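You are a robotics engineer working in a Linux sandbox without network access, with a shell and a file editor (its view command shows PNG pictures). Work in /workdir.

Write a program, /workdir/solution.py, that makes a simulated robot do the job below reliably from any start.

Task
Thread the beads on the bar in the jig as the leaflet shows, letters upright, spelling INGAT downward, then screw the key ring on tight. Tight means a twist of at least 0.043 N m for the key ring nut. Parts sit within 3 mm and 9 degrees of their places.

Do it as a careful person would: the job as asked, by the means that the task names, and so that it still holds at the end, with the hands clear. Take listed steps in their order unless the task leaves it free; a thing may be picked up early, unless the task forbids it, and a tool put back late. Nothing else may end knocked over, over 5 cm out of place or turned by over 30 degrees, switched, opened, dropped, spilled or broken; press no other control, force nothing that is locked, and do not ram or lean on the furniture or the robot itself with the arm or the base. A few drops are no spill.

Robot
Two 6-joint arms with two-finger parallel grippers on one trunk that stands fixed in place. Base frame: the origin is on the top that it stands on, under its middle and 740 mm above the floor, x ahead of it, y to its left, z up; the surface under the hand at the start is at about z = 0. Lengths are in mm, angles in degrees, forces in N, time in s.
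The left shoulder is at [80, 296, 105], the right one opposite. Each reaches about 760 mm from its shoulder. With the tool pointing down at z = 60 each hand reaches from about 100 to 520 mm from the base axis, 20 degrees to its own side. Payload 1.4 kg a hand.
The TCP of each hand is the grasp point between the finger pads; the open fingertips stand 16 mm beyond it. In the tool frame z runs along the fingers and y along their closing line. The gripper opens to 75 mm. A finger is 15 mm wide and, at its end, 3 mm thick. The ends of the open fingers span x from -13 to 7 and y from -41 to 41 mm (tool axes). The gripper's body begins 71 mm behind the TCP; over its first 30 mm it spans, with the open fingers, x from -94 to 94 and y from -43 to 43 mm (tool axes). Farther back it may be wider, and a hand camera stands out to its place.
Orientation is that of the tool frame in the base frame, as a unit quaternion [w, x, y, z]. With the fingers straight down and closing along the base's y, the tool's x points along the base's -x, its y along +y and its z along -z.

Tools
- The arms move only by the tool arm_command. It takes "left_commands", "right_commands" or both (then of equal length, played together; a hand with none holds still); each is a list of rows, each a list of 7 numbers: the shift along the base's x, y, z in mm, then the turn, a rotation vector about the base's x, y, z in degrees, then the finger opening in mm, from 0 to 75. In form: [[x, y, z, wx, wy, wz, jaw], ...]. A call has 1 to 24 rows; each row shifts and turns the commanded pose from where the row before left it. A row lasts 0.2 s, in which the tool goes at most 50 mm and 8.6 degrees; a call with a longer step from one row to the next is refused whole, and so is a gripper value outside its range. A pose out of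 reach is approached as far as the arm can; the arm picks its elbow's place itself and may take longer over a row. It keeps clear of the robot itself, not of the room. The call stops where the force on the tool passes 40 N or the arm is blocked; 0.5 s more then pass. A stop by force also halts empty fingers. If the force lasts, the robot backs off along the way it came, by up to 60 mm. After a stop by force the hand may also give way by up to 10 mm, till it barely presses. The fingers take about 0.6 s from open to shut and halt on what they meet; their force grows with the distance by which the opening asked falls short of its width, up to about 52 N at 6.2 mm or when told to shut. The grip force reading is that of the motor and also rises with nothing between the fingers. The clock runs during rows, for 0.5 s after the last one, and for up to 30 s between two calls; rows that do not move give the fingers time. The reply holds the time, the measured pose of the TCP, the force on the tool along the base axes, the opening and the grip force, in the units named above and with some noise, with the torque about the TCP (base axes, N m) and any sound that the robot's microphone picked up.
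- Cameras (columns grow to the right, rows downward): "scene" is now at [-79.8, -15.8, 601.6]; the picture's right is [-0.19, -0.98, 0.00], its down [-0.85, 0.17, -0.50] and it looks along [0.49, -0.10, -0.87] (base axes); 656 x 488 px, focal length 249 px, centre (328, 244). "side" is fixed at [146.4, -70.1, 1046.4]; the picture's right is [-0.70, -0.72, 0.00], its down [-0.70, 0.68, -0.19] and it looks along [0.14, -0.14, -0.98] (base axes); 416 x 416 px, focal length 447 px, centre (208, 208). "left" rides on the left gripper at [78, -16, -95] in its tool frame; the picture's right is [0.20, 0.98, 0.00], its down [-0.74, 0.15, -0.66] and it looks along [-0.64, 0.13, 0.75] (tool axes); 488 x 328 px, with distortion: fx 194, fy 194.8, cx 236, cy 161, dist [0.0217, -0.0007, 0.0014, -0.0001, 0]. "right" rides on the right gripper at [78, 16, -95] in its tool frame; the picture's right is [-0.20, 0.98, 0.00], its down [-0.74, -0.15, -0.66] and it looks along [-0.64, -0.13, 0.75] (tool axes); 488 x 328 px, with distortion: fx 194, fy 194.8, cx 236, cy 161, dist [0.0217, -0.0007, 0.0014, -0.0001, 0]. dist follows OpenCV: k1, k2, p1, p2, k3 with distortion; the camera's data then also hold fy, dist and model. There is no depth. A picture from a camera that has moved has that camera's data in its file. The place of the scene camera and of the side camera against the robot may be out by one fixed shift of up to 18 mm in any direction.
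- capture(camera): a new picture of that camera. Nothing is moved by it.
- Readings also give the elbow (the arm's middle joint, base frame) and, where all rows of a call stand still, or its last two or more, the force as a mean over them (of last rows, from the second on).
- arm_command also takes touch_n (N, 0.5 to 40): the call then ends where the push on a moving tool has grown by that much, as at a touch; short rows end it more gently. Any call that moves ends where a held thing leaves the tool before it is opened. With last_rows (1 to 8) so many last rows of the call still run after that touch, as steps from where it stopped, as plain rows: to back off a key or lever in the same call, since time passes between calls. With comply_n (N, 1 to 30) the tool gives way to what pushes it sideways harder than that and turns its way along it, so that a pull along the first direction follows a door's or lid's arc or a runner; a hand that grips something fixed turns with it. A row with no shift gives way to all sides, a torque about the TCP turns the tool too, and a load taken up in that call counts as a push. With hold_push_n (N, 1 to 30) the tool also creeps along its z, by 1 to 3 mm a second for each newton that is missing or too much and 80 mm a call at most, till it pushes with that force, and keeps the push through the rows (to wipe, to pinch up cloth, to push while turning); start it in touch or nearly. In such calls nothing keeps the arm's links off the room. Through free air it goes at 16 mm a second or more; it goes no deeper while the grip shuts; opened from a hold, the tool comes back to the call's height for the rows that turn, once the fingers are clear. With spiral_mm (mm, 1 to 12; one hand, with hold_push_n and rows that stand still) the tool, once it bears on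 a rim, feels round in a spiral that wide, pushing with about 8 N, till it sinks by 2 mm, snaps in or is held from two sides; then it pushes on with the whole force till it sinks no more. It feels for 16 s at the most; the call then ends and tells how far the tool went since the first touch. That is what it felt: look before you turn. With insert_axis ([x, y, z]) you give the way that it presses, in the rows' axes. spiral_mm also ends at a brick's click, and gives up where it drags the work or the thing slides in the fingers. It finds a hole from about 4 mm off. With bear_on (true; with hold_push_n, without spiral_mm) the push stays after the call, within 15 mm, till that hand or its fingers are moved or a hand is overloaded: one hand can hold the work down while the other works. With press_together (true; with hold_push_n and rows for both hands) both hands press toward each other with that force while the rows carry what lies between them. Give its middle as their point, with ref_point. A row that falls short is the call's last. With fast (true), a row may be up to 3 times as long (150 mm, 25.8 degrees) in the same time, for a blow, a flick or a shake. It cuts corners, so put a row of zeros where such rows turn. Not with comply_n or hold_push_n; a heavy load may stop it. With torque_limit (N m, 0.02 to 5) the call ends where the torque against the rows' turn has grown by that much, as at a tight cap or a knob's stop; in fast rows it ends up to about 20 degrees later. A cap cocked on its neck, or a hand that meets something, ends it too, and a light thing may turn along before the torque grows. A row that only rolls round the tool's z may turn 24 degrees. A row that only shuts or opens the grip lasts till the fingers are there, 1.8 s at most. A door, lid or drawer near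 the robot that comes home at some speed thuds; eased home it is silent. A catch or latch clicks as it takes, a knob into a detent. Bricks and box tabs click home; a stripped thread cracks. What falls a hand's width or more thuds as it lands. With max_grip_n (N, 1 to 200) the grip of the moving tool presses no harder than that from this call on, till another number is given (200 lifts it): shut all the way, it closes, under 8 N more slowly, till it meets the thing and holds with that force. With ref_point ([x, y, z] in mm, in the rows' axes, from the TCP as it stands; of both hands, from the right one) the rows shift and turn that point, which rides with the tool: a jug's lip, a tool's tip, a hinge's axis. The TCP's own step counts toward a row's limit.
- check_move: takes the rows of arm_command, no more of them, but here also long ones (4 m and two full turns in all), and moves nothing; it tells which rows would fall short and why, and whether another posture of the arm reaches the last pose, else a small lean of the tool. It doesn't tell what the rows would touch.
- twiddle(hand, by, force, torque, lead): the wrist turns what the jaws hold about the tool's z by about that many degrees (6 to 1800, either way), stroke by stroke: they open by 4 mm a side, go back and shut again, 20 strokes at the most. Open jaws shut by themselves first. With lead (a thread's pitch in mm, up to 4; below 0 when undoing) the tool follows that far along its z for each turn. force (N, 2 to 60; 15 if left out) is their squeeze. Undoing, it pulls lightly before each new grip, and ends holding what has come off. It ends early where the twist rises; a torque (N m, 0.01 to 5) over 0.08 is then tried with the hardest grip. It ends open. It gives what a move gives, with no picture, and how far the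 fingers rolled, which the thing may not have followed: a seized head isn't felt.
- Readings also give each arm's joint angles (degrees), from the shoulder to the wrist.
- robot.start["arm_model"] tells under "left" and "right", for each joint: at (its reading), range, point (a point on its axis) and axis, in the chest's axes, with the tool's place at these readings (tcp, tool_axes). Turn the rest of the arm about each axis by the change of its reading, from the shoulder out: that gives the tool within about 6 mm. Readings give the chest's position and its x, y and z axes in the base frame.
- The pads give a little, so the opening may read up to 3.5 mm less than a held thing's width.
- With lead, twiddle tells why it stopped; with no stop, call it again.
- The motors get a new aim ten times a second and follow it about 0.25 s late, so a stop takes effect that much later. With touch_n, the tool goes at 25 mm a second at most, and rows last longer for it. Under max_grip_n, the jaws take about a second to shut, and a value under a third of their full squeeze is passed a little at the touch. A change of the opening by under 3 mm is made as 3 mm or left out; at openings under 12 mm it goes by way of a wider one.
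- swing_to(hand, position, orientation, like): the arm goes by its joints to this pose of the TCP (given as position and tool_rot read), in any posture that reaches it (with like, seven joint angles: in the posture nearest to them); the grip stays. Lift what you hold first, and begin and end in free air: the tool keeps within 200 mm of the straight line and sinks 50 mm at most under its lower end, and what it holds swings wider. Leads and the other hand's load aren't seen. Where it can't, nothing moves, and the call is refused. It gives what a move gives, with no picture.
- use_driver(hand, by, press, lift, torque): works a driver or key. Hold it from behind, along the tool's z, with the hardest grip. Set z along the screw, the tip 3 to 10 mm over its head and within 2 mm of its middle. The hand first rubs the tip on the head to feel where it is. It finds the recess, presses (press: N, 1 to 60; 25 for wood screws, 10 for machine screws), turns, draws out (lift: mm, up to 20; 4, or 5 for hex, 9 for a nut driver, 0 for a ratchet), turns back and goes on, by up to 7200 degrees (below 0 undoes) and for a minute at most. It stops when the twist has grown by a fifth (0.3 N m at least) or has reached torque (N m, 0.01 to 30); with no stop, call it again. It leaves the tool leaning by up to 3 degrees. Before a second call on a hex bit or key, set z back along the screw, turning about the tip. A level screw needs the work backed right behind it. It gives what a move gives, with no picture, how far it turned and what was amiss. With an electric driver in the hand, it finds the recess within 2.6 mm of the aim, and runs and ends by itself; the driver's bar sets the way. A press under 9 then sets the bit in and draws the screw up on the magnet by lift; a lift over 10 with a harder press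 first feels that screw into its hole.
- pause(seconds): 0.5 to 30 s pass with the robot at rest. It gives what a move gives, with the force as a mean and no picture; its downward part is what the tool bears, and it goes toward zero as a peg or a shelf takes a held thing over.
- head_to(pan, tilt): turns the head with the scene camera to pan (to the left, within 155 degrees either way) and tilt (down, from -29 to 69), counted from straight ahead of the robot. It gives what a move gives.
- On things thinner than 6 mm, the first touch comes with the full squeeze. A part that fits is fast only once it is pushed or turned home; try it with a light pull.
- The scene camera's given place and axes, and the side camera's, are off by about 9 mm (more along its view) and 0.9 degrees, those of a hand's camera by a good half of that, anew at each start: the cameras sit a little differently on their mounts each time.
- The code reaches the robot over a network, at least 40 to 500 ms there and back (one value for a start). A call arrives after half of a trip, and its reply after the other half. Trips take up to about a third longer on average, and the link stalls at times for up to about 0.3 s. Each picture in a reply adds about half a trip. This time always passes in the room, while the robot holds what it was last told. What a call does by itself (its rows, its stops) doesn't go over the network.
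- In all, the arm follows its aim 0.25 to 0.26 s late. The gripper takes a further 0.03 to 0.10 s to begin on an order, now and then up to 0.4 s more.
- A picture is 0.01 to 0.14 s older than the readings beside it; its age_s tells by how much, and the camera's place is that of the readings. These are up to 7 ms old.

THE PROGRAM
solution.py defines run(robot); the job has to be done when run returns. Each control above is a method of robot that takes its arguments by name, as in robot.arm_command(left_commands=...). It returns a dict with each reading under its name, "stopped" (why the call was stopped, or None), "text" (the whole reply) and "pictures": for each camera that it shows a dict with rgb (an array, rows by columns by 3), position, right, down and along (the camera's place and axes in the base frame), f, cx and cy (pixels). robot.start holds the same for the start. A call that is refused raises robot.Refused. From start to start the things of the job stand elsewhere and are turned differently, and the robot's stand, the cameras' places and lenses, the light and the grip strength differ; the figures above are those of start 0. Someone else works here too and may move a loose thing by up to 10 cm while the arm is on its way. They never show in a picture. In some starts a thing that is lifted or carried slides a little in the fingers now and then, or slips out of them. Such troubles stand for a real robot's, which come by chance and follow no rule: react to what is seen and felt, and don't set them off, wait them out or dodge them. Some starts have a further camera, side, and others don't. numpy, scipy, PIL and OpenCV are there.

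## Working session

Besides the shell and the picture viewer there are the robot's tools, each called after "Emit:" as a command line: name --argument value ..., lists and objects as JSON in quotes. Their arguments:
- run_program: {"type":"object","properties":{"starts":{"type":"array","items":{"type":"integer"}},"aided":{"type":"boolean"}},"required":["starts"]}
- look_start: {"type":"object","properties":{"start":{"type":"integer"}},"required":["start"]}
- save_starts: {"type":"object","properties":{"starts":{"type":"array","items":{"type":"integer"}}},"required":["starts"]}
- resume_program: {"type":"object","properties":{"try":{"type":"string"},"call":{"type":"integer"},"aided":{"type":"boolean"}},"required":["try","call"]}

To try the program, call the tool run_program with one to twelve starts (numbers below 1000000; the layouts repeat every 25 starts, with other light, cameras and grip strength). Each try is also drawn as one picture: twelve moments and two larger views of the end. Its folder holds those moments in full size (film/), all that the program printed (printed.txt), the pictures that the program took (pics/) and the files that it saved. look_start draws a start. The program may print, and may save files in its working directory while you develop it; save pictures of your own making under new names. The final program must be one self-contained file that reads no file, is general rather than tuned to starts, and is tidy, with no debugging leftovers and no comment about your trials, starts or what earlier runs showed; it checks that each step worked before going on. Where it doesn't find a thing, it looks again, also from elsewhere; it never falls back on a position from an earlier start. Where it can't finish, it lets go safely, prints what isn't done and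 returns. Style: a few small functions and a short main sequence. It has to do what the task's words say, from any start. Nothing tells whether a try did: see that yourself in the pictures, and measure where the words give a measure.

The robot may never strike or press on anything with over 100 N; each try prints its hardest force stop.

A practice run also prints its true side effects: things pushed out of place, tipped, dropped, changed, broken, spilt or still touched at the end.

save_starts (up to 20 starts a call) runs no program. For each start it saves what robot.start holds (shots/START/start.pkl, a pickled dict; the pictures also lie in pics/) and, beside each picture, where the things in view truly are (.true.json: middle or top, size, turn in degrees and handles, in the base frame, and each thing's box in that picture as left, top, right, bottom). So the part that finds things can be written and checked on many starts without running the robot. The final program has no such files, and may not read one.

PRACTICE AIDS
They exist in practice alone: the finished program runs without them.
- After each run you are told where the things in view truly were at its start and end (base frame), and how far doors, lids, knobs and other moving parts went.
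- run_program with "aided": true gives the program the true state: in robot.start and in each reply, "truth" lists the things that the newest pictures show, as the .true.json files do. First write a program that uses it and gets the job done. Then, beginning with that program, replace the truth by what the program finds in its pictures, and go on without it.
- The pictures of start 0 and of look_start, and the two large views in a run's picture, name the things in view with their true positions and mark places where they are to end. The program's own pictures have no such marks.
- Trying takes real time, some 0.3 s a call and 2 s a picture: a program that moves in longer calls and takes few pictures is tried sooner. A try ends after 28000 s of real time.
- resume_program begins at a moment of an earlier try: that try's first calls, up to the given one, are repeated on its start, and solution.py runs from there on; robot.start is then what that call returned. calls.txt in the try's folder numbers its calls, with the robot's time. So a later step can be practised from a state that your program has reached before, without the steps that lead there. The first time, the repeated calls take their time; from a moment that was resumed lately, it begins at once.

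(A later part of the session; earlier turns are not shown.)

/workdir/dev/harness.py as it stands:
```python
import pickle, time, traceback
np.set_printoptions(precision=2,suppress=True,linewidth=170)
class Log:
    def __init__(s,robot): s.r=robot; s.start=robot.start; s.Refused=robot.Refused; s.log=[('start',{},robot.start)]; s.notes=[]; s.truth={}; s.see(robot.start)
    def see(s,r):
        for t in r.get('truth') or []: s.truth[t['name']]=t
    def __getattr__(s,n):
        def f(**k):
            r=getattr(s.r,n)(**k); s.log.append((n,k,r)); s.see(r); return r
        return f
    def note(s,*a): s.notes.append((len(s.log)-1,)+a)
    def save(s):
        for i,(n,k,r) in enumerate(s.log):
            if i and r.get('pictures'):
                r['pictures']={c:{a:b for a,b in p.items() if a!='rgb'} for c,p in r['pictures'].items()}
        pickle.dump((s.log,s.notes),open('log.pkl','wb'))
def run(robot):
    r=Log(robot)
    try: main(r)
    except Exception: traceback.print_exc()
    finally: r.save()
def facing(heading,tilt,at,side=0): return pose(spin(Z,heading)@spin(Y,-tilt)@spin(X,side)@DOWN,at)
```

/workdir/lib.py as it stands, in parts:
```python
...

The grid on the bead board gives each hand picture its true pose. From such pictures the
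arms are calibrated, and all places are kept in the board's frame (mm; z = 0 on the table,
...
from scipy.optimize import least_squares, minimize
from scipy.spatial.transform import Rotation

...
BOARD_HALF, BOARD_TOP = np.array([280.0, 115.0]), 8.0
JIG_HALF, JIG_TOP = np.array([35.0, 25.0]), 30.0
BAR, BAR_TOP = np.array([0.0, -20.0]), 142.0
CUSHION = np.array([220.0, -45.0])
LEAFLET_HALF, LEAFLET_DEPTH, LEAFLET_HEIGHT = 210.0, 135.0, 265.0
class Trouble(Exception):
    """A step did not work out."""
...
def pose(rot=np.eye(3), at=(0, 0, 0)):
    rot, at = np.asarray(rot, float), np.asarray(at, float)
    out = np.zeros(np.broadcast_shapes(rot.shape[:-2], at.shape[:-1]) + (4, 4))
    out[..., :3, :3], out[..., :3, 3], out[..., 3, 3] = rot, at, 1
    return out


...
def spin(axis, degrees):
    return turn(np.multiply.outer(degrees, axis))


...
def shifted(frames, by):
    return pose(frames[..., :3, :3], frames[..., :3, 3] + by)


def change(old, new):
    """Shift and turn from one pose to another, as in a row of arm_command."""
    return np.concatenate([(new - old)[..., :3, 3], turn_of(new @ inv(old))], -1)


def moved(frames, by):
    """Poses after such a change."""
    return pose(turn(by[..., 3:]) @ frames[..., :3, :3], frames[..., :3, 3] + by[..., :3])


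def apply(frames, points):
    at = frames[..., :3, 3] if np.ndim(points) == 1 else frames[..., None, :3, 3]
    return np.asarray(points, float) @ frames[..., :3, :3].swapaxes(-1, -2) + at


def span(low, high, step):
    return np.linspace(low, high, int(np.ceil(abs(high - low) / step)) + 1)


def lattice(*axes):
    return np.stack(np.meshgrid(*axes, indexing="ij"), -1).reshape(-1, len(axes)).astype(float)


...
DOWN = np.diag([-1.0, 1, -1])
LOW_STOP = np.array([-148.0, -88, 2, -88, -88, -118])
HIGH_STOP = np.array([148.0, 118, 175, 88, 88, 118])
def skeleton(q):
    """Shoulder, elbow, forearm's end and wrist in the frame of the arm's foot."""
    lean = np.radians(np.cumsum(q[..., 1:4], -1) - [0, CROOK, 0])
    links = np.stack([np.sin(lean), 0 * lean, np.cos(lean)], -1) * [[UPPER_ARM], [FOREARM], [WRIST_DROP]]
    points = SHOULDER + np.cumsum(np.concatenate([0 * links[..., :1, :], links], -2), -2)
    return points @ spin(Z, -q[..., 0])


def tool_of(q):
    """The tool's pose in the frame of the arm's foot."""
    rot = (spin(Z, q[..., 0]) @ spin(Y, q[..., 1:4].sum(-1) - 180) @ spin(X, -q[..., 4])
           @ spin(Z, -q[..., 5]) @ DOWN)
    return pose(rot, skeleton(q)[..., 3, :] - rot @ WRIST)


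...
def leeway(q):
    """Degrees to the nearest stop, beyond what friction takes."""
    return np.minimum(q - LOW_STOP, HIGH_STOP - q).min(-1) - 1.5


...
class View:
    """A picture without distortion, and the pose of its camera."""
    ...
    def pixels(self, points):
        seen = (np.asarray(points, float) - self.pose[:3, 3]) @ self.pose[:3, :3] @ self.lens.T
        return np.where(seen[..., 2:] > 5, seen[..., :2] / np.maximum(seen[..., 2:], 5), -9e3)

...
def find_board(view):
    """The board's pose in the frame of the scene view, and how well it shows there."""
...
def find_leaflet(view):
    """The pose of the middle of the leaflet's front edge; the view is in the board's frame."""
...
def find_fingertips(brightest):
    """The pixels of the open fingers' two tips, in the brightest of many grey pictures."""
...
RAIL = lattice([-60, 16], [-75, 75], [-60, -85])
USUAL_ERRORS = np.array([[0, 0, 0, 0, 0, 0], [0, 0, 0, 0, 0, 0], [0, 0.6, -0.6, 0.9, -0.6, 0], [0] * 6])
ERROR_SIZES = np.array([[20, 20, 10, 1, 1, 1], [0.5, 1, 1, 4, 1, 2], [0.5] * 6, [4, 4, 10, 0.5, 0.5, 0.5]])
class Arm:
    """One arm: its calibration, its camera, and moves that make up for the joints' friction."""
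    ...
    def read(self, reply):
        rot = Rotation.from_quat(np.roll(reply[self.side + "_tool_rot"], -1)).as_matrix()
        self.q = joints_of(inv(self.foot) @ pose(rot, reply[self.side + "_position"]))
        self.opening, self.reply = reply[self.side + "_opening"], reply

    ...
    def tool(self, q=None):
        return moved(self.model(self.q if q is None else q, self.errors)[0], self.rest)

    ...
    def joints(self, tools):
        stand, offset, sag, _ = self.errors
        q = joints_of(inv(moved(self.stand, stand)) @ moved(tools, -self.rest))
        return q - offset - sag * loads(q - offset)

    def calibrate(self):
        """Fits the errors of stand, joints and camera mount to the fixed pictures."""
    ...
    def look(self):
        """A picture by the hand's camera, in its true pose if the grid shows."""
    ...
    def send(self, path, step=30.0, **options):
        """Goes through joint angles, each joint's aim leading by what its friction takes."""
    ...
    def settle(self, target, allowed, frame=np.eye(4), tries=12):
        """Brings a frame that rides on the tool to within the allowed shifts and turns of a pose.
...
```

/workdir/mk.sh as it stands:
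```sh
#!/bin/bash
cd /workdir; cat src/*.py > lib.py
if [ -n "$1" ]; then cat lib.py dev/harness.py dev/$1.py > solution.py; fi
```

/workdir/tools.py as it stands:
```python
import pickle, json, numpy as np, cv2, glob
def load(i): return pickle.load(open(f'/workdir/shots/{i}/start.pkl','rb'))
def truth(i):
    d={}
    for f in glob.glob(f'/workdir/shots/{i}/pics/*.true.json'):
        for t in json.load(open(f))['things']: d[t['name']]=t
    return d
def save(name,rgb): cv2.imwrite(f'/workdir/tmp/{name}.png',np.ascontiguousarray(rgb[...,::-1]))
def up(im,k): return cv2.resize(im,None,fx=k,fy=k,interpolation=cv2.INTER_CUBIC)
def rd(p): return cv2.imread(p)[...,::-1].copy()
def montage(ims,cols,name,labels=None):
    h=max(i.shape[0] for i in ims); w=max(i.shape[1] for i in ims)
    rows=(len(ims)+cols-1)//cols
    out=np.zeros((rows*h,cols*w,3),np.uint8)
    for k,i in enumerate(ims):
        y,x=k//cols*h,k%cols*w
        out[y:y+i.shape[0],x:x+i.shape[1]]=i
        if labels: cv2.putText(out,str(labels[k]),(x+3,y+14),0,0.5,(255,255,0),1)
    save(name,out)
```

View /workdir/tmp/a.png

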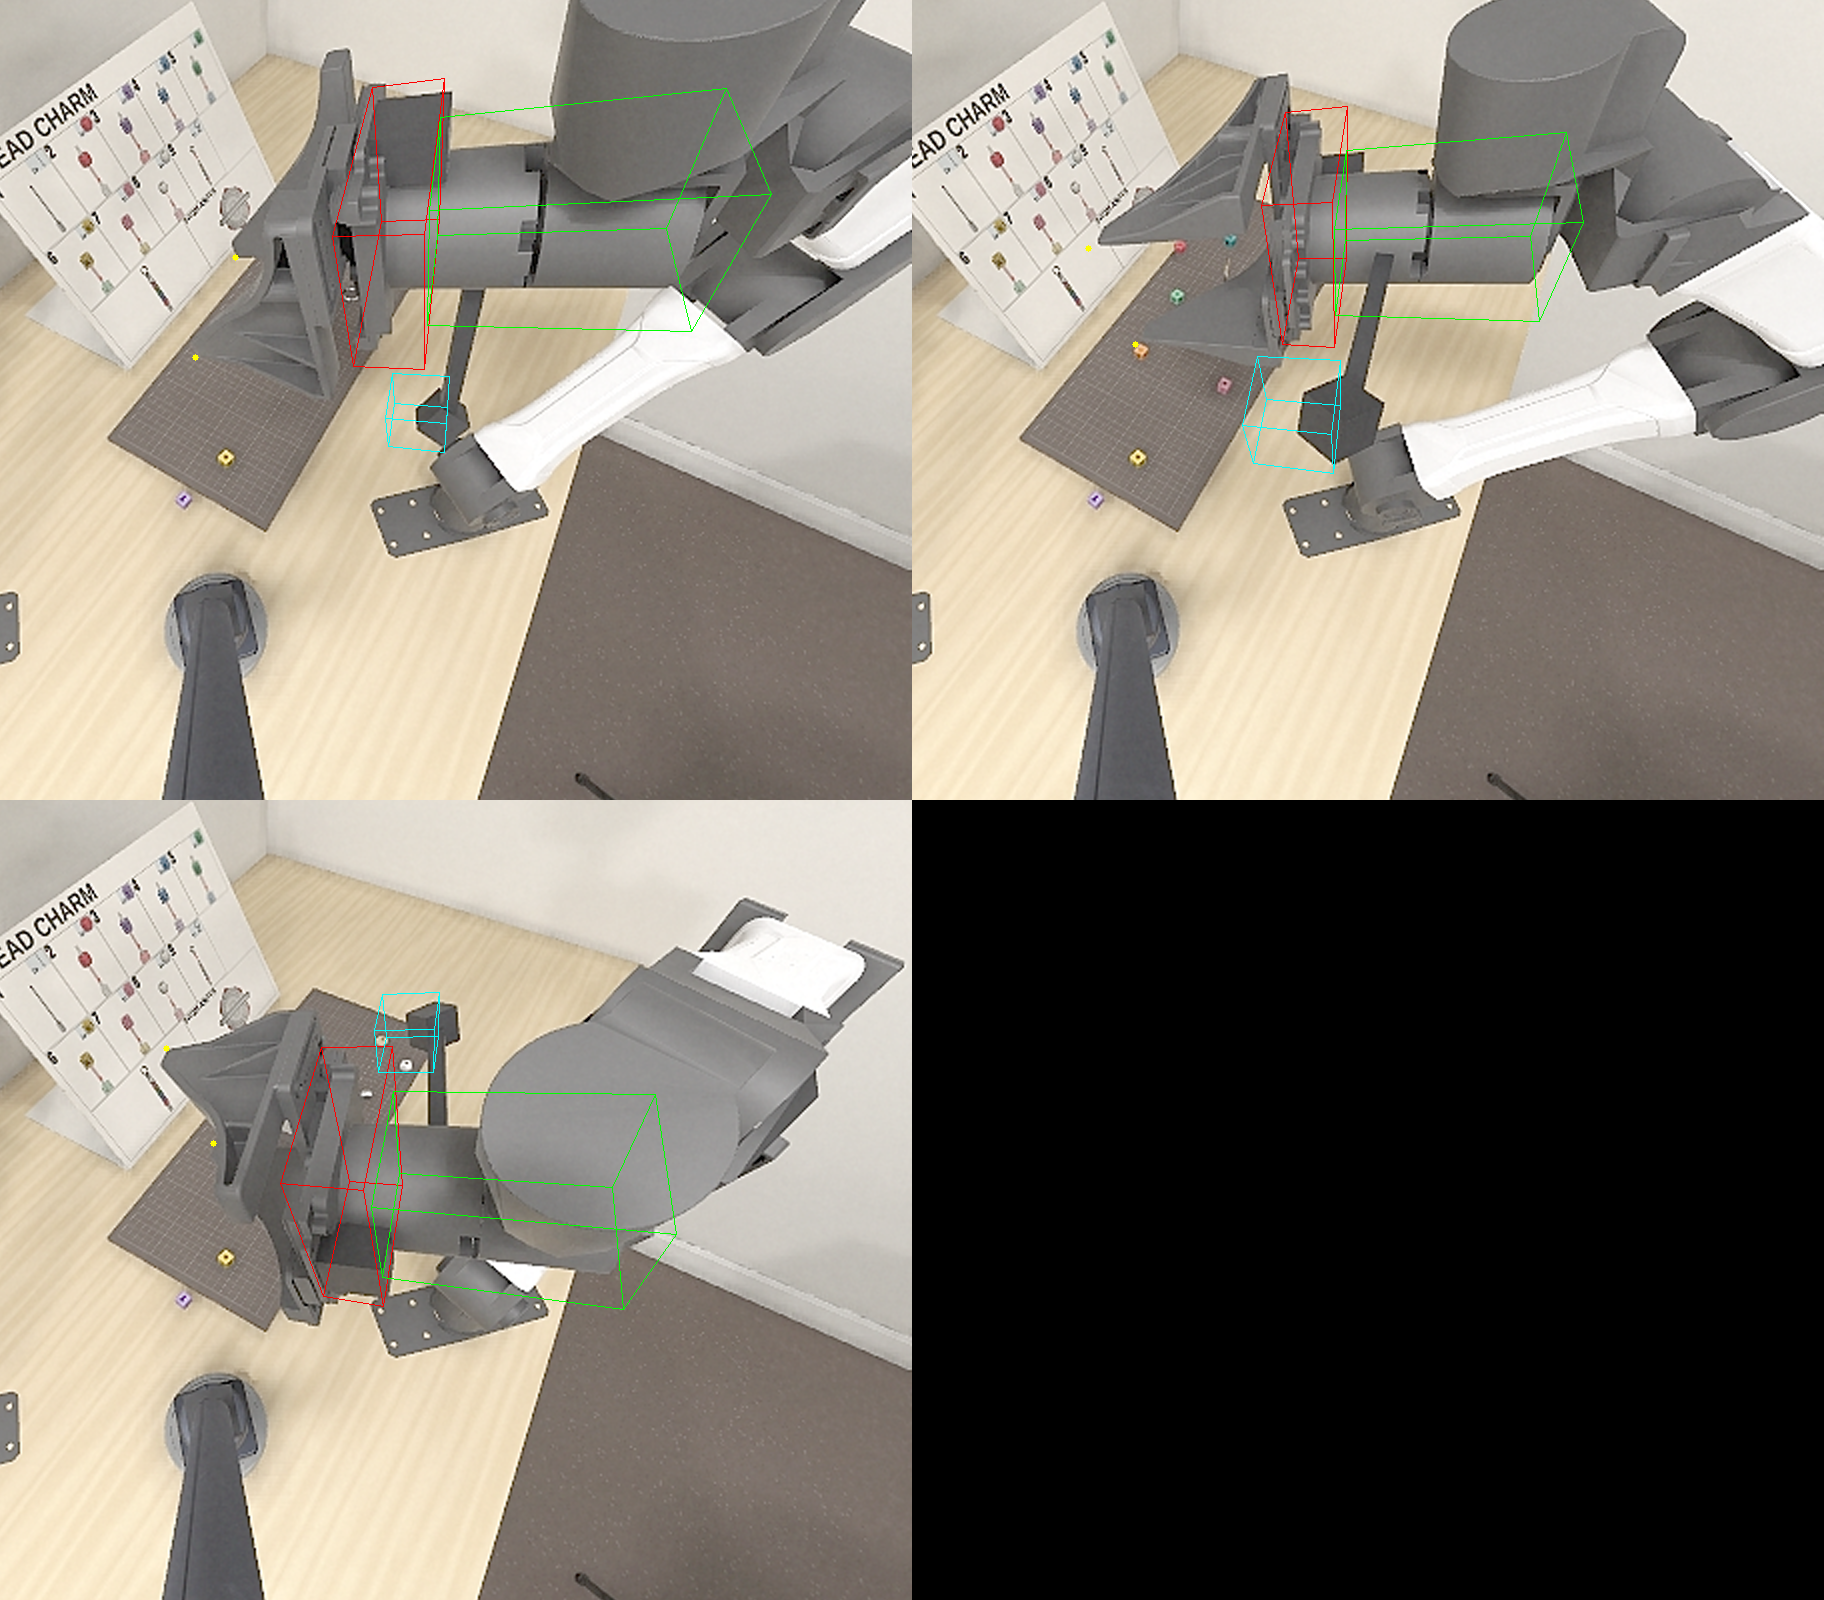

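```bash
cd /workdir && sed -i "/self.robot.note('try'/d" src/30_arm.py && python3 - <<'E'
s=open('src/30_arm.py').read()
s+='''    def glide(self, target, speed=8.0, **options):
        """Takes the tool in a straight line to a pose, by so many mm a row."""
        here = self.tool()
        way = change(here, target)
        count = int(max(norm(way[:3]) / speed, norm(way[3:]) / 6)) + 1
        path = self.joints(moved(here, np.outer(np.arange(1, count + 1) / count, way)))
        if leeway(path).min() < -4:
            raise Trouble("out of reach")
        return self.send(path, **options)

    def grip(self, jaw, force=15.0):
        """Sets the fingers' opening; gives the one that they reach."""
        self.jaw = float(jaw)
        self.read(self.robot.arm_command(**{self.side + "_commands": [[0.0] * 6 + [self.jaw]] * 2},
                                         max_grip_n=force))
        return self.opening

    def balls(self, q, jaw):
        """Centres and radii of balls that cover the arm; the first four cover the fingertips."""
        fingers = np.repeat(FINGER_BALLS + [0, jaw / 2, 0, 0], 2, 0) * np.tile(MIRROR, (len(FINGER_BALLS), 1))
        hand = np.vstack([fingers, HAND_BALLS * MIRROR[int(self.side == "left")]])
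        bones = apply(moved(self.stand, self.errors[0]), LINK_SHARES @ skeleton(q))
        return (np.concatenate([apply(self.tool(q), hand[:, :3]), bones], -2),
                np.r_[hand[:, 3], [45.0] * len(LINK_SHARES)])


'''
s=s.replace('''USUAL_ERRORS =''','''MIRROR = np.array([[1, 1, 1, 1], [1, -1, 1, 1]])
FINGER_BALLS = np.array([[3.5, 1, 12.5, 3.5], [-3, 1, 12.5, 3.5], [2, 2, 2, 6], [-10, 2, 2, 6],
                         [1, 4, -13, 9], [-16, 4, -13, 9], [-1, 7, -33, 13], [-26, 7, -33, 13],
                         [-2, 17, -58, 18], [-34, 20, -60, 24], [-68, 17, -62, 20], [-44, 45, -66, 14]])
HAND_BALLS = np.array([[-24, 28, -82, 25], [-24, -28, -82, 25], [-64, 28, -82, 25], [-64, -28, -82, 25],
                       [-44, 0, -118, 33], [-44, 0, -166, 40], [0, 6, -115, 12], [25, 9, -115, 12],
                       [50, 12, -115, 12], [82, 16, -108, 25.0]])
LINK_SHARES = np.vstack([np.linspace(*np.eye(4)[i:i + 2], 6)[1:] for i in (0, 1)] + [[0, 0, 0.5, 0.5]])
USUAL_ERRORS =''')
open('src/30_arm.py','w').write(s)
E
cat > src/40_bench.py <<'E'
# ---------------------------------------------------------------- the bench and ways across it

def box_gap(points, middle, half):
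    beyond = abs(points - middle) - half
    return norm(np.maximum(beyond, 0), axis=-1) + np.minimum(beyond.max(-1), 0)


def pole_gap(points, place, radius, top):
    aside, above = norm(points[..., :2] - place, axis=-1) - radius, points[..., 2] - top
    return np.hypot(np.maximum(aside, 0), np.maximum(above, 0)) + np.minimum(np.maximum(aside, above), 0)


def ground(places):
    return BOARD_TOP * (abs(places[..., :2]) < BOARD_HALF).all(-1)


class Bench:
    """What stands where, and how the arms keep clear of it."""

    def __init__(self, robot):
        self.robot = robot
        scene = View(robot.start["pictures"]["scene"])
        self.board, _ = find_board(scene)
        scene.pose = inv(self.board) @ scene.pose
        self.leaflet = find_leaflet(scene)
        self.arms = sorted((Arm(robot, side, self.board) for side in ("left", "right")),
                           key=lambda arm: norm(arm.stand[:2, 3] - BAR))
        self.parts, self.threaded = [], 0
        self.dice = np.random.default_rng(0)

    def gaps(self, points, arm, but=None):
        """The distances from points to all that an arm must not touch, but for one part."""
        post = apply(moved(arm.stand, arm.errors[0]) @ inv(arm.foot), np.zeros(3))[:2]
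        x, y, z = np.moveaxis(apply(inv(self.leaflet), points), -1, 0)
        lean = np.arctan2(LEAFLET_DEPTH, LEAFLET_HEIGHT)
        gaps = [np.maximum.reduce([z * np.sin(lean) - y * np.cos(lean), abs(x) - LEAFLET_HALF - 5,
                                   z - LEAFLET_HEIGHT]) - 4,
                WALL - points[..., 1],
                box_gap(points, [*BAR, 0], [*JIG_HALF, JIG_TOP]),
                pole_gap(points, CUSHION, 11, 18), pole_gap(points, post, 55, 25),
                pole_gap(points, post, 36, 700), pole_gap(points, BAR, 10, FOOT_TOP + BEAD * self.threaded)]
        if but != "bar":
            gaps.append(pole_gap(points, BAR, 3, BAR_TOP))
        balls = [part.balls() for part in self.parts if part is not but and part.pose is not None]
        balls += [other.balls(other.q, other.jaw) for other in self.arms if other is not arm]
        centres, radii = (np.concatenate(both) for both in zip(*balls))
        apart = cdist(points.reshape(-1, 3), centres) - radii
        return np.minimum.reduce(gaps + [apart.min(1).reshape(points.shape[:-1])])

    def clearance(self, arm, q, jaw, but=None):
        """The room around an arm at joint angles; the fingertips may come down to the ground."""
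        centres, radii = arm.balls(q, jaw)
        below = np.minimum(centres[..., 2], box_gap(centres, 0, [*BOARD_HALF, BOARD_TOP])) - radii
        below[..., :8] = 4 * below[..., :8] + 8
        return np.minimum(self.gaps(centres, arm, but) - radii, below).min(-1)

    def travel(self, arm, goal):
        """Moves an arm to joint angles, by way of up to two others where things are between."""
        jaw = max(arm.jaw, arm.opening)
        margin = 18 if len(arm.fixes) > 2 else 45
        ends = np.array([arm.q, goal])
        ends_room = self.clearance(arm, ends, jaw) - 2

        def lack(stops):
            q = np.linspace(stops[:, :-1], stops[:, 1:], 14, axis=2).reshape(len(stops), -1, 6)
            far = norm(tool_of(q)[..., None, :3, 3] - tool_of(ends)[:, :3, 3], axis=-1)
            need = np.minimum(margin, (ends_room + 0.15 * far).min(-1))
            return np.maximum(need - self.clearance(arm, q, jaw), 0).max(1)

        routes = ends[None]
        for vias in (1, 1, 2, 2, 2, 2, 0):
            lacks = lack(routes)
            if lacks.min() == 0:
                break
            if not vias:
                raise Trouble("no free way for the %s arm" % arm.side)
            shares = np.sort(self.dice.random((80, vias, 1)), 1).round(1)
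            between = arm.q + shares * (goal - arm.q) + self.dice.random((80, 1, 1)) * (
                [0, -30, 0, -10, 0, 0] + self.dice.normal(size=(80, vias, 6)) * [10, 15, 15, 15, 10, 15])
            between = np.clip(between, LOW_STOP + 4, HIGH_STOP - 4)
            routes = np.insert(np.tile(ends, (80, 1, 1)), [1] * vias, between, 1)
        route = routes[(abs(np.diff(routes, axis=1)).sum((1, 2)) + 1e6 * (lacks > 0)).argmin()]
        if not arm.send(np.repeat(route[1:], 2, 0)[:-1]):
            raise Trouble("the %s arm was stopped: %s" % (arm.side, arm.reply["stopped"]))

    def ease(self, arm, tools, jaw, but=None):
        """How comfortably an arm takes poses of its tool; below zero where it cannot."""
        q = arm.joints(tools)
        ease = np.minimum(leeway(q), 8)
        some = ease > 0
        if some.any():
            ease[some] = np.minimum(ease[some], self.clearance(arm, q[some], jaw, but) - 1)
        return ease


E
cat > src/50_parts.py <<'E'
# ---------------------------------------------------------------- parts

class Part:
    """A bead or the nut. Its frame lies in the middle of its body, with z up along its hole."""

    def __init__(self, name, shape):
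        self.name, self.shape, self.pose = name, shape, None

    def balls(self):
        balls = np.array([[0, 0, 0, 10.0], [0, 0, 19, 12]])[:1 + (self.shape == "nut")]
        return apply(self.pose, balls[:, :3]), balls[:, 3]


E
python3 - <<'E'
s=open('/workdir/src/00_head.py').read()
s=s.replace("CUSHION = np.array([220.0, -45.0])","FOOT_TOP, BEAD = 35.0, 14.0\nCUSHION, WALL = np.array([220.0, -45.0]), 385.0")
s=s.replace("from scipy.spatial.transform","from scipy.spatial.distance import cdist\nfrom scipy.spatial.transform")
open('/workdir/src/00_head.py','w').write(s)
E
cat >> dev/harness.py <<'E'
def true_pose(robot,name):
    b=robot.truth['bead board'];B=pose(spin(Z,b['yaw']),[*b['centre'][:2],0]);t=robot.truth[name]
    return inv(B)@pose(spin(Z,t['yaw']),t['centre'])
def say(a,tag):
    r=a.reply;s=a.side
    print(tag,'tcp',a.tool()[:3,3],'jaw',r[s+'_opening'],r[s+'_gripper_force'],'F',r[s+'_ft_force'],'T',r[s+'_torque'],r['stopped'],[l for l in r['text'].split('\n') if not l.split(':')[0] in r and l.strip()][:3])
def outward(a,at):
    o=np.asarray(at)[:2]-a.stand[:2,3];return np.degrees(np.arctan2(o[1],o[0]))
def calib(b,a):
    h=outward(a,BAR);R=spin(Z,h);bar=np.r_[BAR,0]
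    for dh,tilt,side,o,s,z in [(0,28,0,-20,0,205),(35,30,0,-10,0,195),(-35,30,0,-10,30,195),(0,20,15,-60,-50,175),(0,20,-15,-70,50,175),(0,40,0,-70,0,210)]:
        b.travel(a,a.joints(facing(h+dh,tilt,bar+R@[o,s,z],side)));a.look()
    a.tips=find_fingertips(a.brightest);a.calibrate();a.look()
E
cat > dev/e5.py <<'E'
NAMES=['red flower bead','purple letter bead','blue letter bead','green letter bead','yellow letter bead','pink letter bead','white round bead']
HOLD=np.array([1,0,13.])
def grasps(az,pitches):
    g=lattice(az,pitches)
    return pose(spin(Z,g[:,0])@spin(Y,-g[:,1])@DOWN)@pose(at=-HOLD),g
def bead(robot,b,a,p,az,lower=12):
    p.pose=true_pose(robot,p.name)
    G,g=grasps(az,span(10,35,5))
    goals=pose(spin(Z,az-az[0]),[*BAR,BAR_TOP+7])
    e1=np.minimum(b.ease(a,p.pose@G,30,p),b.ease(a,shifted(p.pose@G,40*Z),30,p))
    T=goals[:,None]@G[None]
    e2=np.minimum(b.ease(a,shifted(T,16*Z),30,'bar'),b.ease(a,shifted(T,-12*Z),30,'bar'))
    sc=np.minimum(e1,e2)-0.15*g[:,1];j,i=np.unravel_index(sc.argmax(),sc.shape)
    print(p.name,p.pose[:3,3],g[i],e1[i].round(1),e2[j,i].round(1))
    a.jaw=32;T=p.pose@G[i]
    b.travel(a,a.joints(shifted(T,40*Z)));a.look()
    p.pose=true_pose(robot,p.name);T=p.pose@G[i]
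    a.glide(shifted(T,8*Z));a.look();a.settle(T,np.array([1.5,1.5,1,2.5,2.5,4]));a.look();say(a,'at')
    a.grip(0);a.look();say(a,'grip')
    held=inv(a.tool())@p.pose;held[1,3]=0;print('held',held[:3,3]);p.pose=None
    a.glide(shifted(a.tool(),40*Z))
    held=pose(inv(G[i])[:3,:3],held[:3,3])
    b.travel(a,a.joints(shifted(goals[j],16*Z)@inv(held)));a.look()
    low=held@pose(at=-7*Z);tip=pose(goals[j,:3,:3],[*BAR,BAR_TOP])
    for k in range(2):
        a.settle(shifted(tip,4*Z),np.array([.6,.6,2,2.5,2.5,4]),low);a.look()
    print('over',change(tip,a.tool()@low))
    for d in (-1,-6,-lower):
        a.settle(shifted(tip,d*Z),np.array([1,1,1.5,3,3,5]),low,tries=3);a.look();print(d,change(tip,a.tool()@low))
    say(a,'down');a.grip(30);say(a,'open');a.look()
    a.glide(shifted(a.tool(),28*Z));a.look();b.threaded+=1
    print(robot.truth[p.name])
def main(robot):
    b=Bench(robot);a=b.arms[0];calib(b,a)
    b.parts=[Part(n,'bead') for n in NAMES]
    for p in b.parts:
        if p.name in robot.truth: p.pose=true_pose(robot,p.name)
    for p in b.parts[:int(NB)]:
        bead(robot,b,a,p,np.arange(0,360,60.) if 'flower' in p.name else np.arange(0,360,90.))
NB=7
E
./mk.sh e5; python3 - <<'E'
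import sys; sys.path.insert(0,'/workdir')
from tools import *
from lib import *
np.set_printoptions(precision=0,suppress=True,linewidth=190)
for i in list(range(0,11))+[36]+list(range(12,18))+list(range(19,25)):
    T=truth(i);b=T['bead board'];B=pose(spin(Z,b['yaw']),[*b['centre'][:2],0])
    print(i,int(b['yaw']),' '.join('%s(%d,%d,%d%s)'%(n[:3],*apply(inv(B),t['centre']),'' if t['tilt']==0 else ' t%d'%t['tilt']) for n,t in T.items() if ('bead' in n.split()[-1] or 'nut' in n) and n[:3] not in('ora','tea')))
E
```

```text
0 -45 red(107,-9,15) pur(-188,77,15) blu(72,113,15) gre(-57,-125,7) yel(142,113,15) pin(-20,57,15) whi(-294,-73,8 t100) key(267,-88,15 t90)
1 -135 red(89,-65,15) pur(-12,65,15) blu(212,-65,15) gre(-44,0,15) yel(-111,-22,15) pin(-236,106,15) whi(-20,-129,8 t80) key(-102,-99,15 t90)
2 -45 red(106,105,15) pur(-298,-14,7 t90) blu(292,-96,7) gre(15,57,15) yel(-231,-31,15) pin(-86,-72,15) whi(178,-95,15) key(88,-54,15 t90)
3 -135 red(60,98,15) pur(43,-90,15) blu(-40,60,15) gre(-154,-85,15) yel(254,82,15) pin(-230,33,15) whi(-254,-106,15) key(258,-74,15 t90)
4 -135 red(52,0,15) pur(-70,108,15) blu(160,-127,7) gre(-71,-113,15) yel(88,-50,15) pin(-205,58,15) whi(45,49,15) key(14,-111,15 t90)
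5 -45 red(159,-34,15) pur(19,81,15) blu(298,107,9 t90) gre(-35,42,15) yel(-149,56,15) pin(-192,-103,15) whi(-224,-33,15) key(82,-90,15 t90)
6 -45 pur(-289,77,7) blu(232,55,15) gre(-117,123,11 t34) yel(-205,85,15) pin(-91,-127,7) whi(103,-79,15) key(-77,-78,15 t90)
7 -45 red(194,108,15) pur(110,50,15) blu(214,-110,15) gre(-267,50,15) yel(150,101,15) pin(-59,45,15) whi(-106,5,15) key(264,43,15 t90)
8 -45 red(-67,-44,15) pur(-60,101,15) blu(270,-141,7 t90) gre(-275,-55,15) yel(-106,-53,15) pin(-176,-20,15) whi(-111,140,7 t180)
9 -45 red(132,-62,15) pur(-149,-4,15) blu(156,-135,7) gre(-2,113,15) yel(-199,-16,15) pin(-48,5,15) whi(-96,-96,15) key(284,-91,9 t85)
10 -45 red(1,63,15) pur(-183,11,15) blu(149,-82,15) gre(-72,84,15) yel(-33,41,15) pin(-265,-61,15) whi(-111,-66,15) key(63,-89,15 t90)
36 -45 red(255,43,15) pur(-105,12,15) blu(191,70,15) gre(50,21,15) yel(162,-63,15) pin(-288,22,7) whi(86,7,15) key(137,-105,15 t90)
12 -90 red(297,95,8 t90) pur(36,-59,15) blu(2,34,15) gre(-273,-92,15) yel(-66,101,15) pin(77,56,15) whi(-184,28,15) key(147,-77,15 t90)
13 -45 red(164,-44,15) pur(-19,67,15) blu(83,-52,15) gre(26,-94,15) yel(-227,101,15) pin(146,111,15) whi(-181,-80,15) key(241,33,15 t90)
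14 -45 red(195,8,15) pur(-101,-127,7) blu(-16,-93,15) gre(65,131,7 t90) yel(200,-65,15) pin(65,7,15) whi(-94,-44,15) key(92,88,15 t90)
15 -45 red(193,-57,15) pur(-59,73,15) blu(202,74,15) gre(-262,-12,15) yel(76,-66,15) pin(0,71,15) whi(-193,83,15) key(287,70,7 t89)
16 -135 red(178,-51,15) pur(-208,-21,15) blu(-17,79,15) gre(-86,-22,15) yel(-183,-53,15) pin(20,-54,15) whi(-125,144,7 t180) key(283,-61,15 t90)
17 -45 red(115,57,15) pur(-66,-79,15) blu(244,-82,15) gre(113,-61,15) yel(-134,-73,15) pin(-57,88,15) whi(-102,86,15) key(6,-89,15 t90)
19 -45 red(45,40,15) pur(-11,-57,15) blu(270,-67,15) gre(-219,-67,15) yel(-152,-83,15) pin(153,3,15) whi(-59,-128,7) key(147,-91,15 t90)
20 -45 red(104,67,15) pur(17,108,15) blu(253,101,15) gre(-85,-40,15) yel(181,77,15) pin(-294,-56,9 t90) whi(-196,42,15) key(82,32,15 t90)
21 -45 red(256,-7,15) pur(-62,2,15) blu(204,84,15) gre(-184,26,15) yel(-136,-70,15) pin(-17,45,15) whi(84,-15,15) key(247,56,15 t90)
22 -45 red(267,-31,15) pur(-50,38,15) blu(-157,-127,7) gre(-72,-106,15) yel(95,-30,15) pin(-239,-73,15) whi(-253,12,15) key(-50,-4,15 t90)
23 -45 red(2,20,15) pur(-301,-45,7 t90) blu(226,8,15) gre(82,-55,15) yel(-51,-132,7 t90) pin(17,84,15) whi(-292,19,7) key(273,-101,15 t90)
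24 -45 red(74,-74,15) pur(-30,-125,7) blu(140,9,15) gre(13,-122,7) yel(42,-63,15) pin(63,93,15) whi(124,-45,15) key(-64,82,15 t90)
```

Emit:
run_program --starts '[10]' --aided true

```text
start 10: the program ran to its end; ended at 368 s after 393 calls; force stops 0; side effects: none; picture: runs/009_start10/film.png
truly, at the start (base frame, mm): red flower bead middle [378.0, -112.0, 15.0], turned 99.0 degrees; purple letter bead middle [210.0, -18.0, 15.0], turned 92.0 degrees; blue letter bead middle [380.0, -320.0, 15.0], turned 122.0 degrees; green letter bead middle [341.0, -45.0, 15.0], turned -169.0 degrees; yellow letter bead middle [337.0, -103.0, 15.0], turned -157.0 degrees; pink letter bead middle [101.0, -12.0, 15.0], turned -141.0 degrees; white round bead middle [206.0, -124.0, 15.0], turned -169.0 degrees; key ring nut middle [314.0, -264.0, 15.0], turned -64.0 degrees; teal letter bead middle [477.0, -237.0, 15.0], turned -55.0 degrees; charm bar middle [318.0, -170.0, 76.0], turned -45.0 degrees; bead board middle [332.0, -156.0, 15.0], turned -45.0 degrees; orange letter bead middle [301.0, -53.0, 15.0], turned -48.0 degrees; bead charm leaflet middle [543.0, -21.0, 133.0], turned -47.0 degrees
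truly, at the end (base frame, mm): red flower bead middle [318.0, -169.0, 42.0], turned 13.0 degrees; purple letter bead middle [319.0, -169.0, 56.0], turned 42.0 degrees; blue letter bead middle [402.0, -166.0, 15.0], turned 50.0 degrees; green letter bead middle [318.0, -169.0, 70.0], turned -137.0 degrees; yellow letter bead middle [318.0, -169.0, 84.0], turned 133.0 degrees; pink letter bead middle [319.0, -169.0, 98.0], turned -134.0 degrees; white round bead middle [318.0, -170.0, 112.0], turned 136.0 degrees; key ring nut middle [314.0, -262.0, 15.0], turned -64.0 degrees; charm bar middle [318.0, -170.0, 76.0], turned -45.0 degrees; bead board middle [332.0, -156.0, 15.0], turned -45.0 degrees; orange letter bead middle [301.0, -53.0, 15.0], turned -48.0 degrees; teal letter bead middle [477.0, -237.0, 15.0], turned -55.0 degrees; bead charm leaflet middle [543.0, -21.0, 133.0], turned -47.0 degrees
e': 'green letter bead', 'centre': [318.0, -169.0, 70.0], 'size': [14.0, 14.0, 14.0], 'yaw': -137.0, 'tilt': 0, 'foot_top_z': [63.0, 77.0]}
yellow letter bead [-33.94  41.01  15.  ] [270.  15.] 8.0 8.0
at tcp [-32.94  39.93  28.09] jaw 32.8 0.0 F [0.5, -0.3, 0.0] T [-0.01, 0.03, 0.02] None []
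grip tcp [-33.1   39.61  27.89] jaw 13.9 9.9 F [-0.2, -1.3, 3.6] T [0.05, 0.03, 0.02] None []
held [ 2.22  0.   12.76]
over [ 0.21 -0.47  4.82 -1.92 -0.05 -3.73]
-1 [ 0.26  0.44 -1.19 -3.09  0.34 -3.98]
-6 [ 0.42  0.62 -6.78 -4.24  0.65 -3.93]
-12 [  0.69   0.15 -15.25  -2.76   0.15  -2.46]
down tcp [  0.71 -20.05 146.68] jaw 13.9 10.2 F [0.2, 0.4, 1.0] T [-0.06, -0.03, -0.05] None []
open tcp [  1.06 -19.69 146.57] jaw 29.7 0.0 F [0.7, 0.4, 0.6] T [-0.02, 0.02, -0.04] None []
{'name': 'yellow letter bead', 'centre': [318.0, -169.0, 84.0], 'size': [14.0, 14.0, 14.0], 'yaw': 133.0, 'tilt': 0, 'foot_top_z': [77.0, 91.0]}
pink letter bead [-265.17  -61.52   15.  ] [180.  20.] 8.0 8.0
at tcp [-265.31  -64.03   27.27] jaw 32.8 0.0 F [-0.1, 1.3, 0.0] T [-0.02, 0.01, -0.01] None []
grip tcp [-265.71  -63.02   27.7 ] jaw 13.6 15.5 F [-0.2, 0.9, 0.4] T [-0.01, 0.04, -0.03] None []
held [ 2.88  0.   12.47]
over [-0.45  0.06  4.34 -1.46  0.59 -0.46]
-1 [ 0.14  1.1  -1.78 -2.58  1.22 -1.4 ]
-6 [ 0.8  -0.13 -5.72 -3.66  1.17  1.22]
-12 [ -0.07   0.62 -12.97  -4.93   2.06   1.2 ]
down tcp [  0.65 -19.23 148.78] jaw 13.6 16.3 F [-0.9, -0.4, 0.8] T [0.02, -0.02, -0.03] None []
open tcp [  0.88 -19.3  148.66] jaw 29.7 0.1 F [-0.1, -0.2, 1.0] T [0.0, 0.02, 0.01] None []
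{'name': 'pink letter bead', 'centre': [319.0, -169.0, 98.0], 'size': [14.0, 14.0, 14.0], 'yaw': -134.0, 'tilt': 0, 'foot_top_z': [91.0, 105.0]}
white round bead [-111.72  -66.47   15.  ] [270.  15.] 8.0 8.0
at tcp [-109.84  -67.99   27.85] jaw 32.8 0.0 F [1.0, 1.3, -0.5] T [-0.03, -0.02, 0.02] None []
grip tcp [-110.69  -68.17   28.31] jaw 16.1 13.6 F [0.5, 0.4, 0.1] T [-0.02, -0.04, 0.0] None []
held [ 1.6   0.   13.32]
over [ 0.68  0.18  2.08 -2.47  1.03  4.27]
-1 [-0.24  0.34 -0.62 -3.04  1.57  3.05]
-6 [ 0.59  0.24 -5.79 -4.28  1.76  1.6 ]
-12 [ -0.25  -0.37 -12.87  -2.35   1.26   0.58]
down tcp [  0.21 -21.43 149.46] jaw 16.1 14.0 F [0.1, -0.2, 0.6] T [0.0, 0.06, -0.03] None []
open tcp [  0.57 -21.5  149.34] jaw 29.9 0.1 F [0.0, -0.5, 0.6] T [0.03, 0.06, -0.04] None []
{'name': 'white round bead', 'centre': [318.0, -170.0, 112.0], 'size': [17.0, 17.0, 14.0], 'yaw': 136.0, 'tilt': 0, 'foot_top_z': [105.0, 119.0]}
```

```bash
cd /workdir && grep -n -A14 "^blue" runs/009_start10/printed.txt | cut -c1-170; python3 -c "
from tools import *
import glob
fs=sorted(glob.glob('runs/009_start10/pics/*_right.png'))[8:]
fs=fs[24:36]+fs[-12:]
montage([up(rd(f)[20:240,120:370],1.2) for f in fs],6,'a',[f[-13:] for f in fs])
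"
```

```text
23:blue letter bead [149.91 -82.02  15.  ] [270.  15.] 8.0 8.0
24-at tcp [163.95 -29.26  28.6 ] jaw 32.8 0.0 F [-2.6, -0.2, -0.5] T [0.04, -0.01, -0.01] None []
25-grip tcp [163.32 -29.71  28.9 ] jaw 13.6 10.6 F [-1.9, -0.7, -0.4] T [0.03, -0.01, -0.03] None []
26-held [ 0.84  0.   14.18]
27-over [-0.16  0.23  4.09 -2.23  0.39  2.92]
28--1 [-0.6   0.21  0.03 -3.19  0.85  0.56]
29--6 [-0.21  0.48 -6.4  -4.53  1.16  0.89]
30--12 [ -0.61  -0.   -14.5   -2.57   0.57   0.44]
31-down tcp [ -0.38 -21.92 148.51] jaw 13.6 10.6 F [2.0, 1.3, 1.2] T [0.0, 0.01, 0.03] None []
32-open tcp [ -1.49 -21.98 150.06] jaw 29.7 0.1 F [1.4, 0.5, 1.1] T [-0.04, 0.04, 0.02] None []
33-{'name': 'blue letter bead', 'centre': [402.0, -166.0, 15.0], 'size': [14.0, 14.0, 14.0], 'yaw': 35.0, 'tilt': 90, 'foot_top_z': [8.0, 22.0]}
34-green letter bead [-72.12  84.85  15.  ] [180.  15.] 8.0 8.0
35-at tcp [-73.09  83.8   27.76] jaw 32.8 0.2 F [0.0, 0.8, -0.1] T [0.02, 0.04, 0.0] None []
36-grip tcp [-73.08  83.48  26.7 ] jaw 13.9 10.3 F [-0.6, 0.3, 3.4] T [-0.03, -0.01, 0.03] None []
37-held [ 1.55  0.   11.71]
```

View /workdir/tmp/a.png

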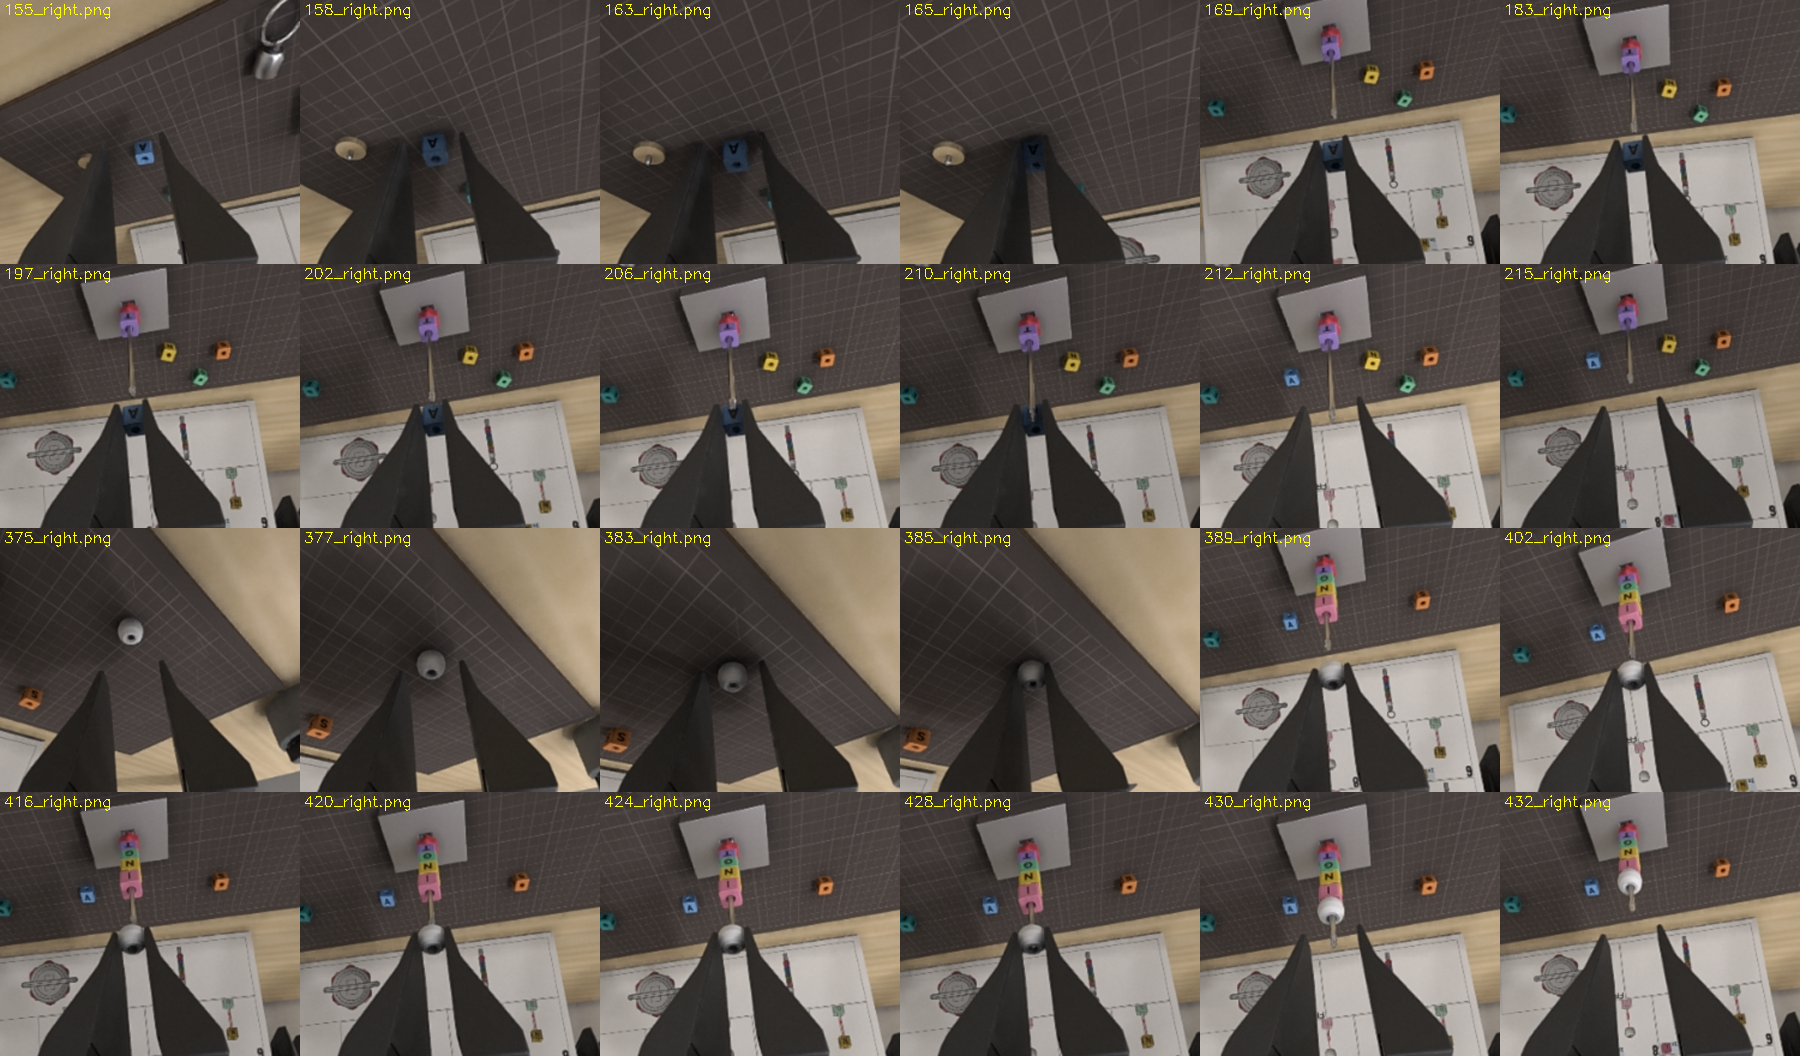

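```bash
cd /workdir && cat >> tools.py <<'E'
class Replay:
    """Feeds a logged run's replies back to a program."""
    class Refused(Exception): pass
    def __init__(s,run):
        s.dir=f'/workdir/runs/{run}'; s.log,s.notes=pickle.load(open(s.dir+'/log.pkl','rb')); s.start=s.log[0][2]; s.i=0
    def pic(s,i):
        r=s.log[i][2];(c,p),=r['pictures'].items()
        return dict(p,rgb=rd(f'{s.dir}/pics/{i:03d}_{c}.png'))
    def __getattr__(s,n):
        def f(**k):
            s.i+=1;m,_,r=s.log[s.i];assert m==n,(m,n,s.i)
            if r.get('pictures'): r=dict(r,pictures={list(r['pictures'])[0]:s.pic(s.i)})
            return r
        return f
E
python3 - <<'E'
s=open('/workdir/dev/harness.py').read()
s+='''_look=Arm.look
def _noted(self,*a,**k):
    v=_look(self,*a,**k);self.robot.note('look',self.side,v.pose,self.tool(),self.opening,v.fixed);return v
Arm.look=_noted
'''
open('/workdir/dev/harness.py','w').write(s)
E
./mk.sh e5; cat > a4.py <<'E'
from tools import *
import solution as S, io, contextlib
from solution import *
R=Replay('009_start10');r=Log(R)
with contextlib.redirect_stdout(io.StringIO()): main(r)
pickle.dump((R.log,r.notes),open(R.dir+'/log.pkl','wb'))
E
python3 a4.py; cat > a5.py <<'E'
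from tools import *
from lib import *
import sys
R=Replay(sys.argv[1]);ims=[];lab=[]
looks=[n for n in R.notes if n[1]=='look']
want=[int(x) for x in sys.argv[2:]]
for i,_,side,C,T,op,fx in looks:
    if i not in want: continue
    v=View(R.pic(i));v.pose=C
    c=v.pixels(apply(T,[0,0,20.])).astype(int);k=6
    o=c-[25,35];im=up((255*(v.rgb[o[1]:o[1]+65,o[0]:o[0]+50]/255)**.6).astype(np.uint8),k).copy()
    P=lambda p:tuple(((v.pixels(p)-o+.5)*k).astype(int))
    for z in range(142,80,-10): cv2.circle(im,P([*BAR,z]),2,(255,0,0),-1)
    cv2.drawMarker(im,P(apply(T,[1,0,13.])),(0,255,0),0,8)
    ims.append(im);lab.append((i,fx))
montage(ims,6,'a',lab)
E
python3 a5.py 009_start10 163 165 169 183 197 202 206 210 212 215 416 420 424 428 430 432; python3 -c "
import pickle
L,N=pickle.load(open('/workdir/runs/009_start10/log.pkl','rb'))
for i in (155,158,163,165,169,197,202,206,210):
    print(i,[(t['name'][:5],t['centre'],t['yaw'],t['tilt']) for t in L[i][2]['truth'] if t['name'][:4] in ('blue','char')])
"
```

```text
155 [('blue ', [326.0, -164.0, 153.0], 139.0, 3), ('charm', [318.0, -170.0, 76.0], -45.0, 0)]
158 [('blue ', [326.0, -164.0, 153.0], 139.0, 3), ('charm', [318.0, -170.0, 76.0], -45.0, 0)]
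163 [('blue ', [325.0, -163.0, 153.0], 137.0, 3), ('charm', [318.0, -170.0, 76.0], -45.0, 0)]
165 [('blue ', [325.0, -163.0, 153.0], 138.0, 3), ('charm', [318.0, -170.0, 76.0], -45.0, 0)]
169 [('blue ', [325.0, -163.0, 153.0], 138.0, 3), ('charm', [318.0, -170.0, 76.0], -45.0, 0)]
197 [('blue ', [402.0, -166.0, 15.0], -127.0, 90), ('charm', [318.0, -170.0, 76.0], -45.0, 0)]
202 [('blue ', [402.0, -166.0, 15.0], 46.0, 90), ('charm', [318.0, -170.0, 76.0], -45.0, 0)]
206 [('blue ', [402.0, -166.0, 15.0], 46.0, 90), ('charm', [318.0, -170.0, 76.0], -45.0, 0)]
210 [('blue ', [402.0, -166.0, 15.0], 46.0, 90), ('charm', [318.0, -170.0, 76.0], -45.0, 0)][ WARN:0@1.710] global loadsave.cpp:275 findDecoder imread_('/workdir/runs/009_start10/pics/002_right.png'): can't open/read file: check file path/integrity
Traceback (most recent call last):
  File "/workdir/a4.py", line 5, in <module>
    with contextlib.redirect_stdout(io.StringIO()): main(r)
                                                    ~~~~^^^
  File "/workdir/solution.py", line 729, in main
    b=Bench(robot);a=b.arms[0];calib(b,a)
                               ~~~~~^^^^^
  File "/workdir/solution.py", line 690, in calib
    b.travel(a,a.joints(facing(h+dh,tilt,bar+R@[o,s,z],side)));a.look()
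                                                               ~~~~~~^^
  File "/workdir/solution.py", line 694, in _noted
    v=_look(self,*a,**k);self.robot.note('look',self.side,v.pose,self.tool(),self.opening,v.fixed);return v
  File "/workdir/solution.py", line 455, in look
    view = View(self.robot.capture(camera=self.side)["pictures"][self.side])
                ~~~~~~~~~~~~~~~~~~^^^^^^^^^^^^^^^^^^
  File "/workdir/solution.py", line 665, in f
    r=getattr(s.r,n)(**k); s.log.append((n,k,r)); s.see(r); return r
  File "/workdir/tools.py", line 31, in f
    if r.get('pictures'): r=dict(r,pictures={list(r['pictures'])[0]:s.pic(s.i)})
                                                                    ~~~~~^^^^^
  File "/workdir/tools.py", line 27, in pic
    return dict(p,rgb=rd(f'{s.dir}/pics/{i:03d}_{c}.png'))
                      ~~^^^^^^^^^^^^^^^^^^^^^^^^^^^^^^^^^
  File "/workdir/tools.py", line 10, in rd
    def rd(p): return cv2.imread(p)[...,::-1].copy()
                      ~~~~~~~~~~~~~^^^^^^^^^^
TypeError: 'NoneType' object is not subscriptable
Traceback (most recent call last):
  File "/workdir/a5.py", line 16, in <module>
    montage(ims,6,'a',lab)
    ~~~~~~~^^^^^^^^^^^^^^^
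  File "/workdir/tools.py", line 12, in montage
    h=max(i.shape[0] for i in ims); w=max(i.shape[1] for i in ims)
ValueError: max() iterable argument is empty
```

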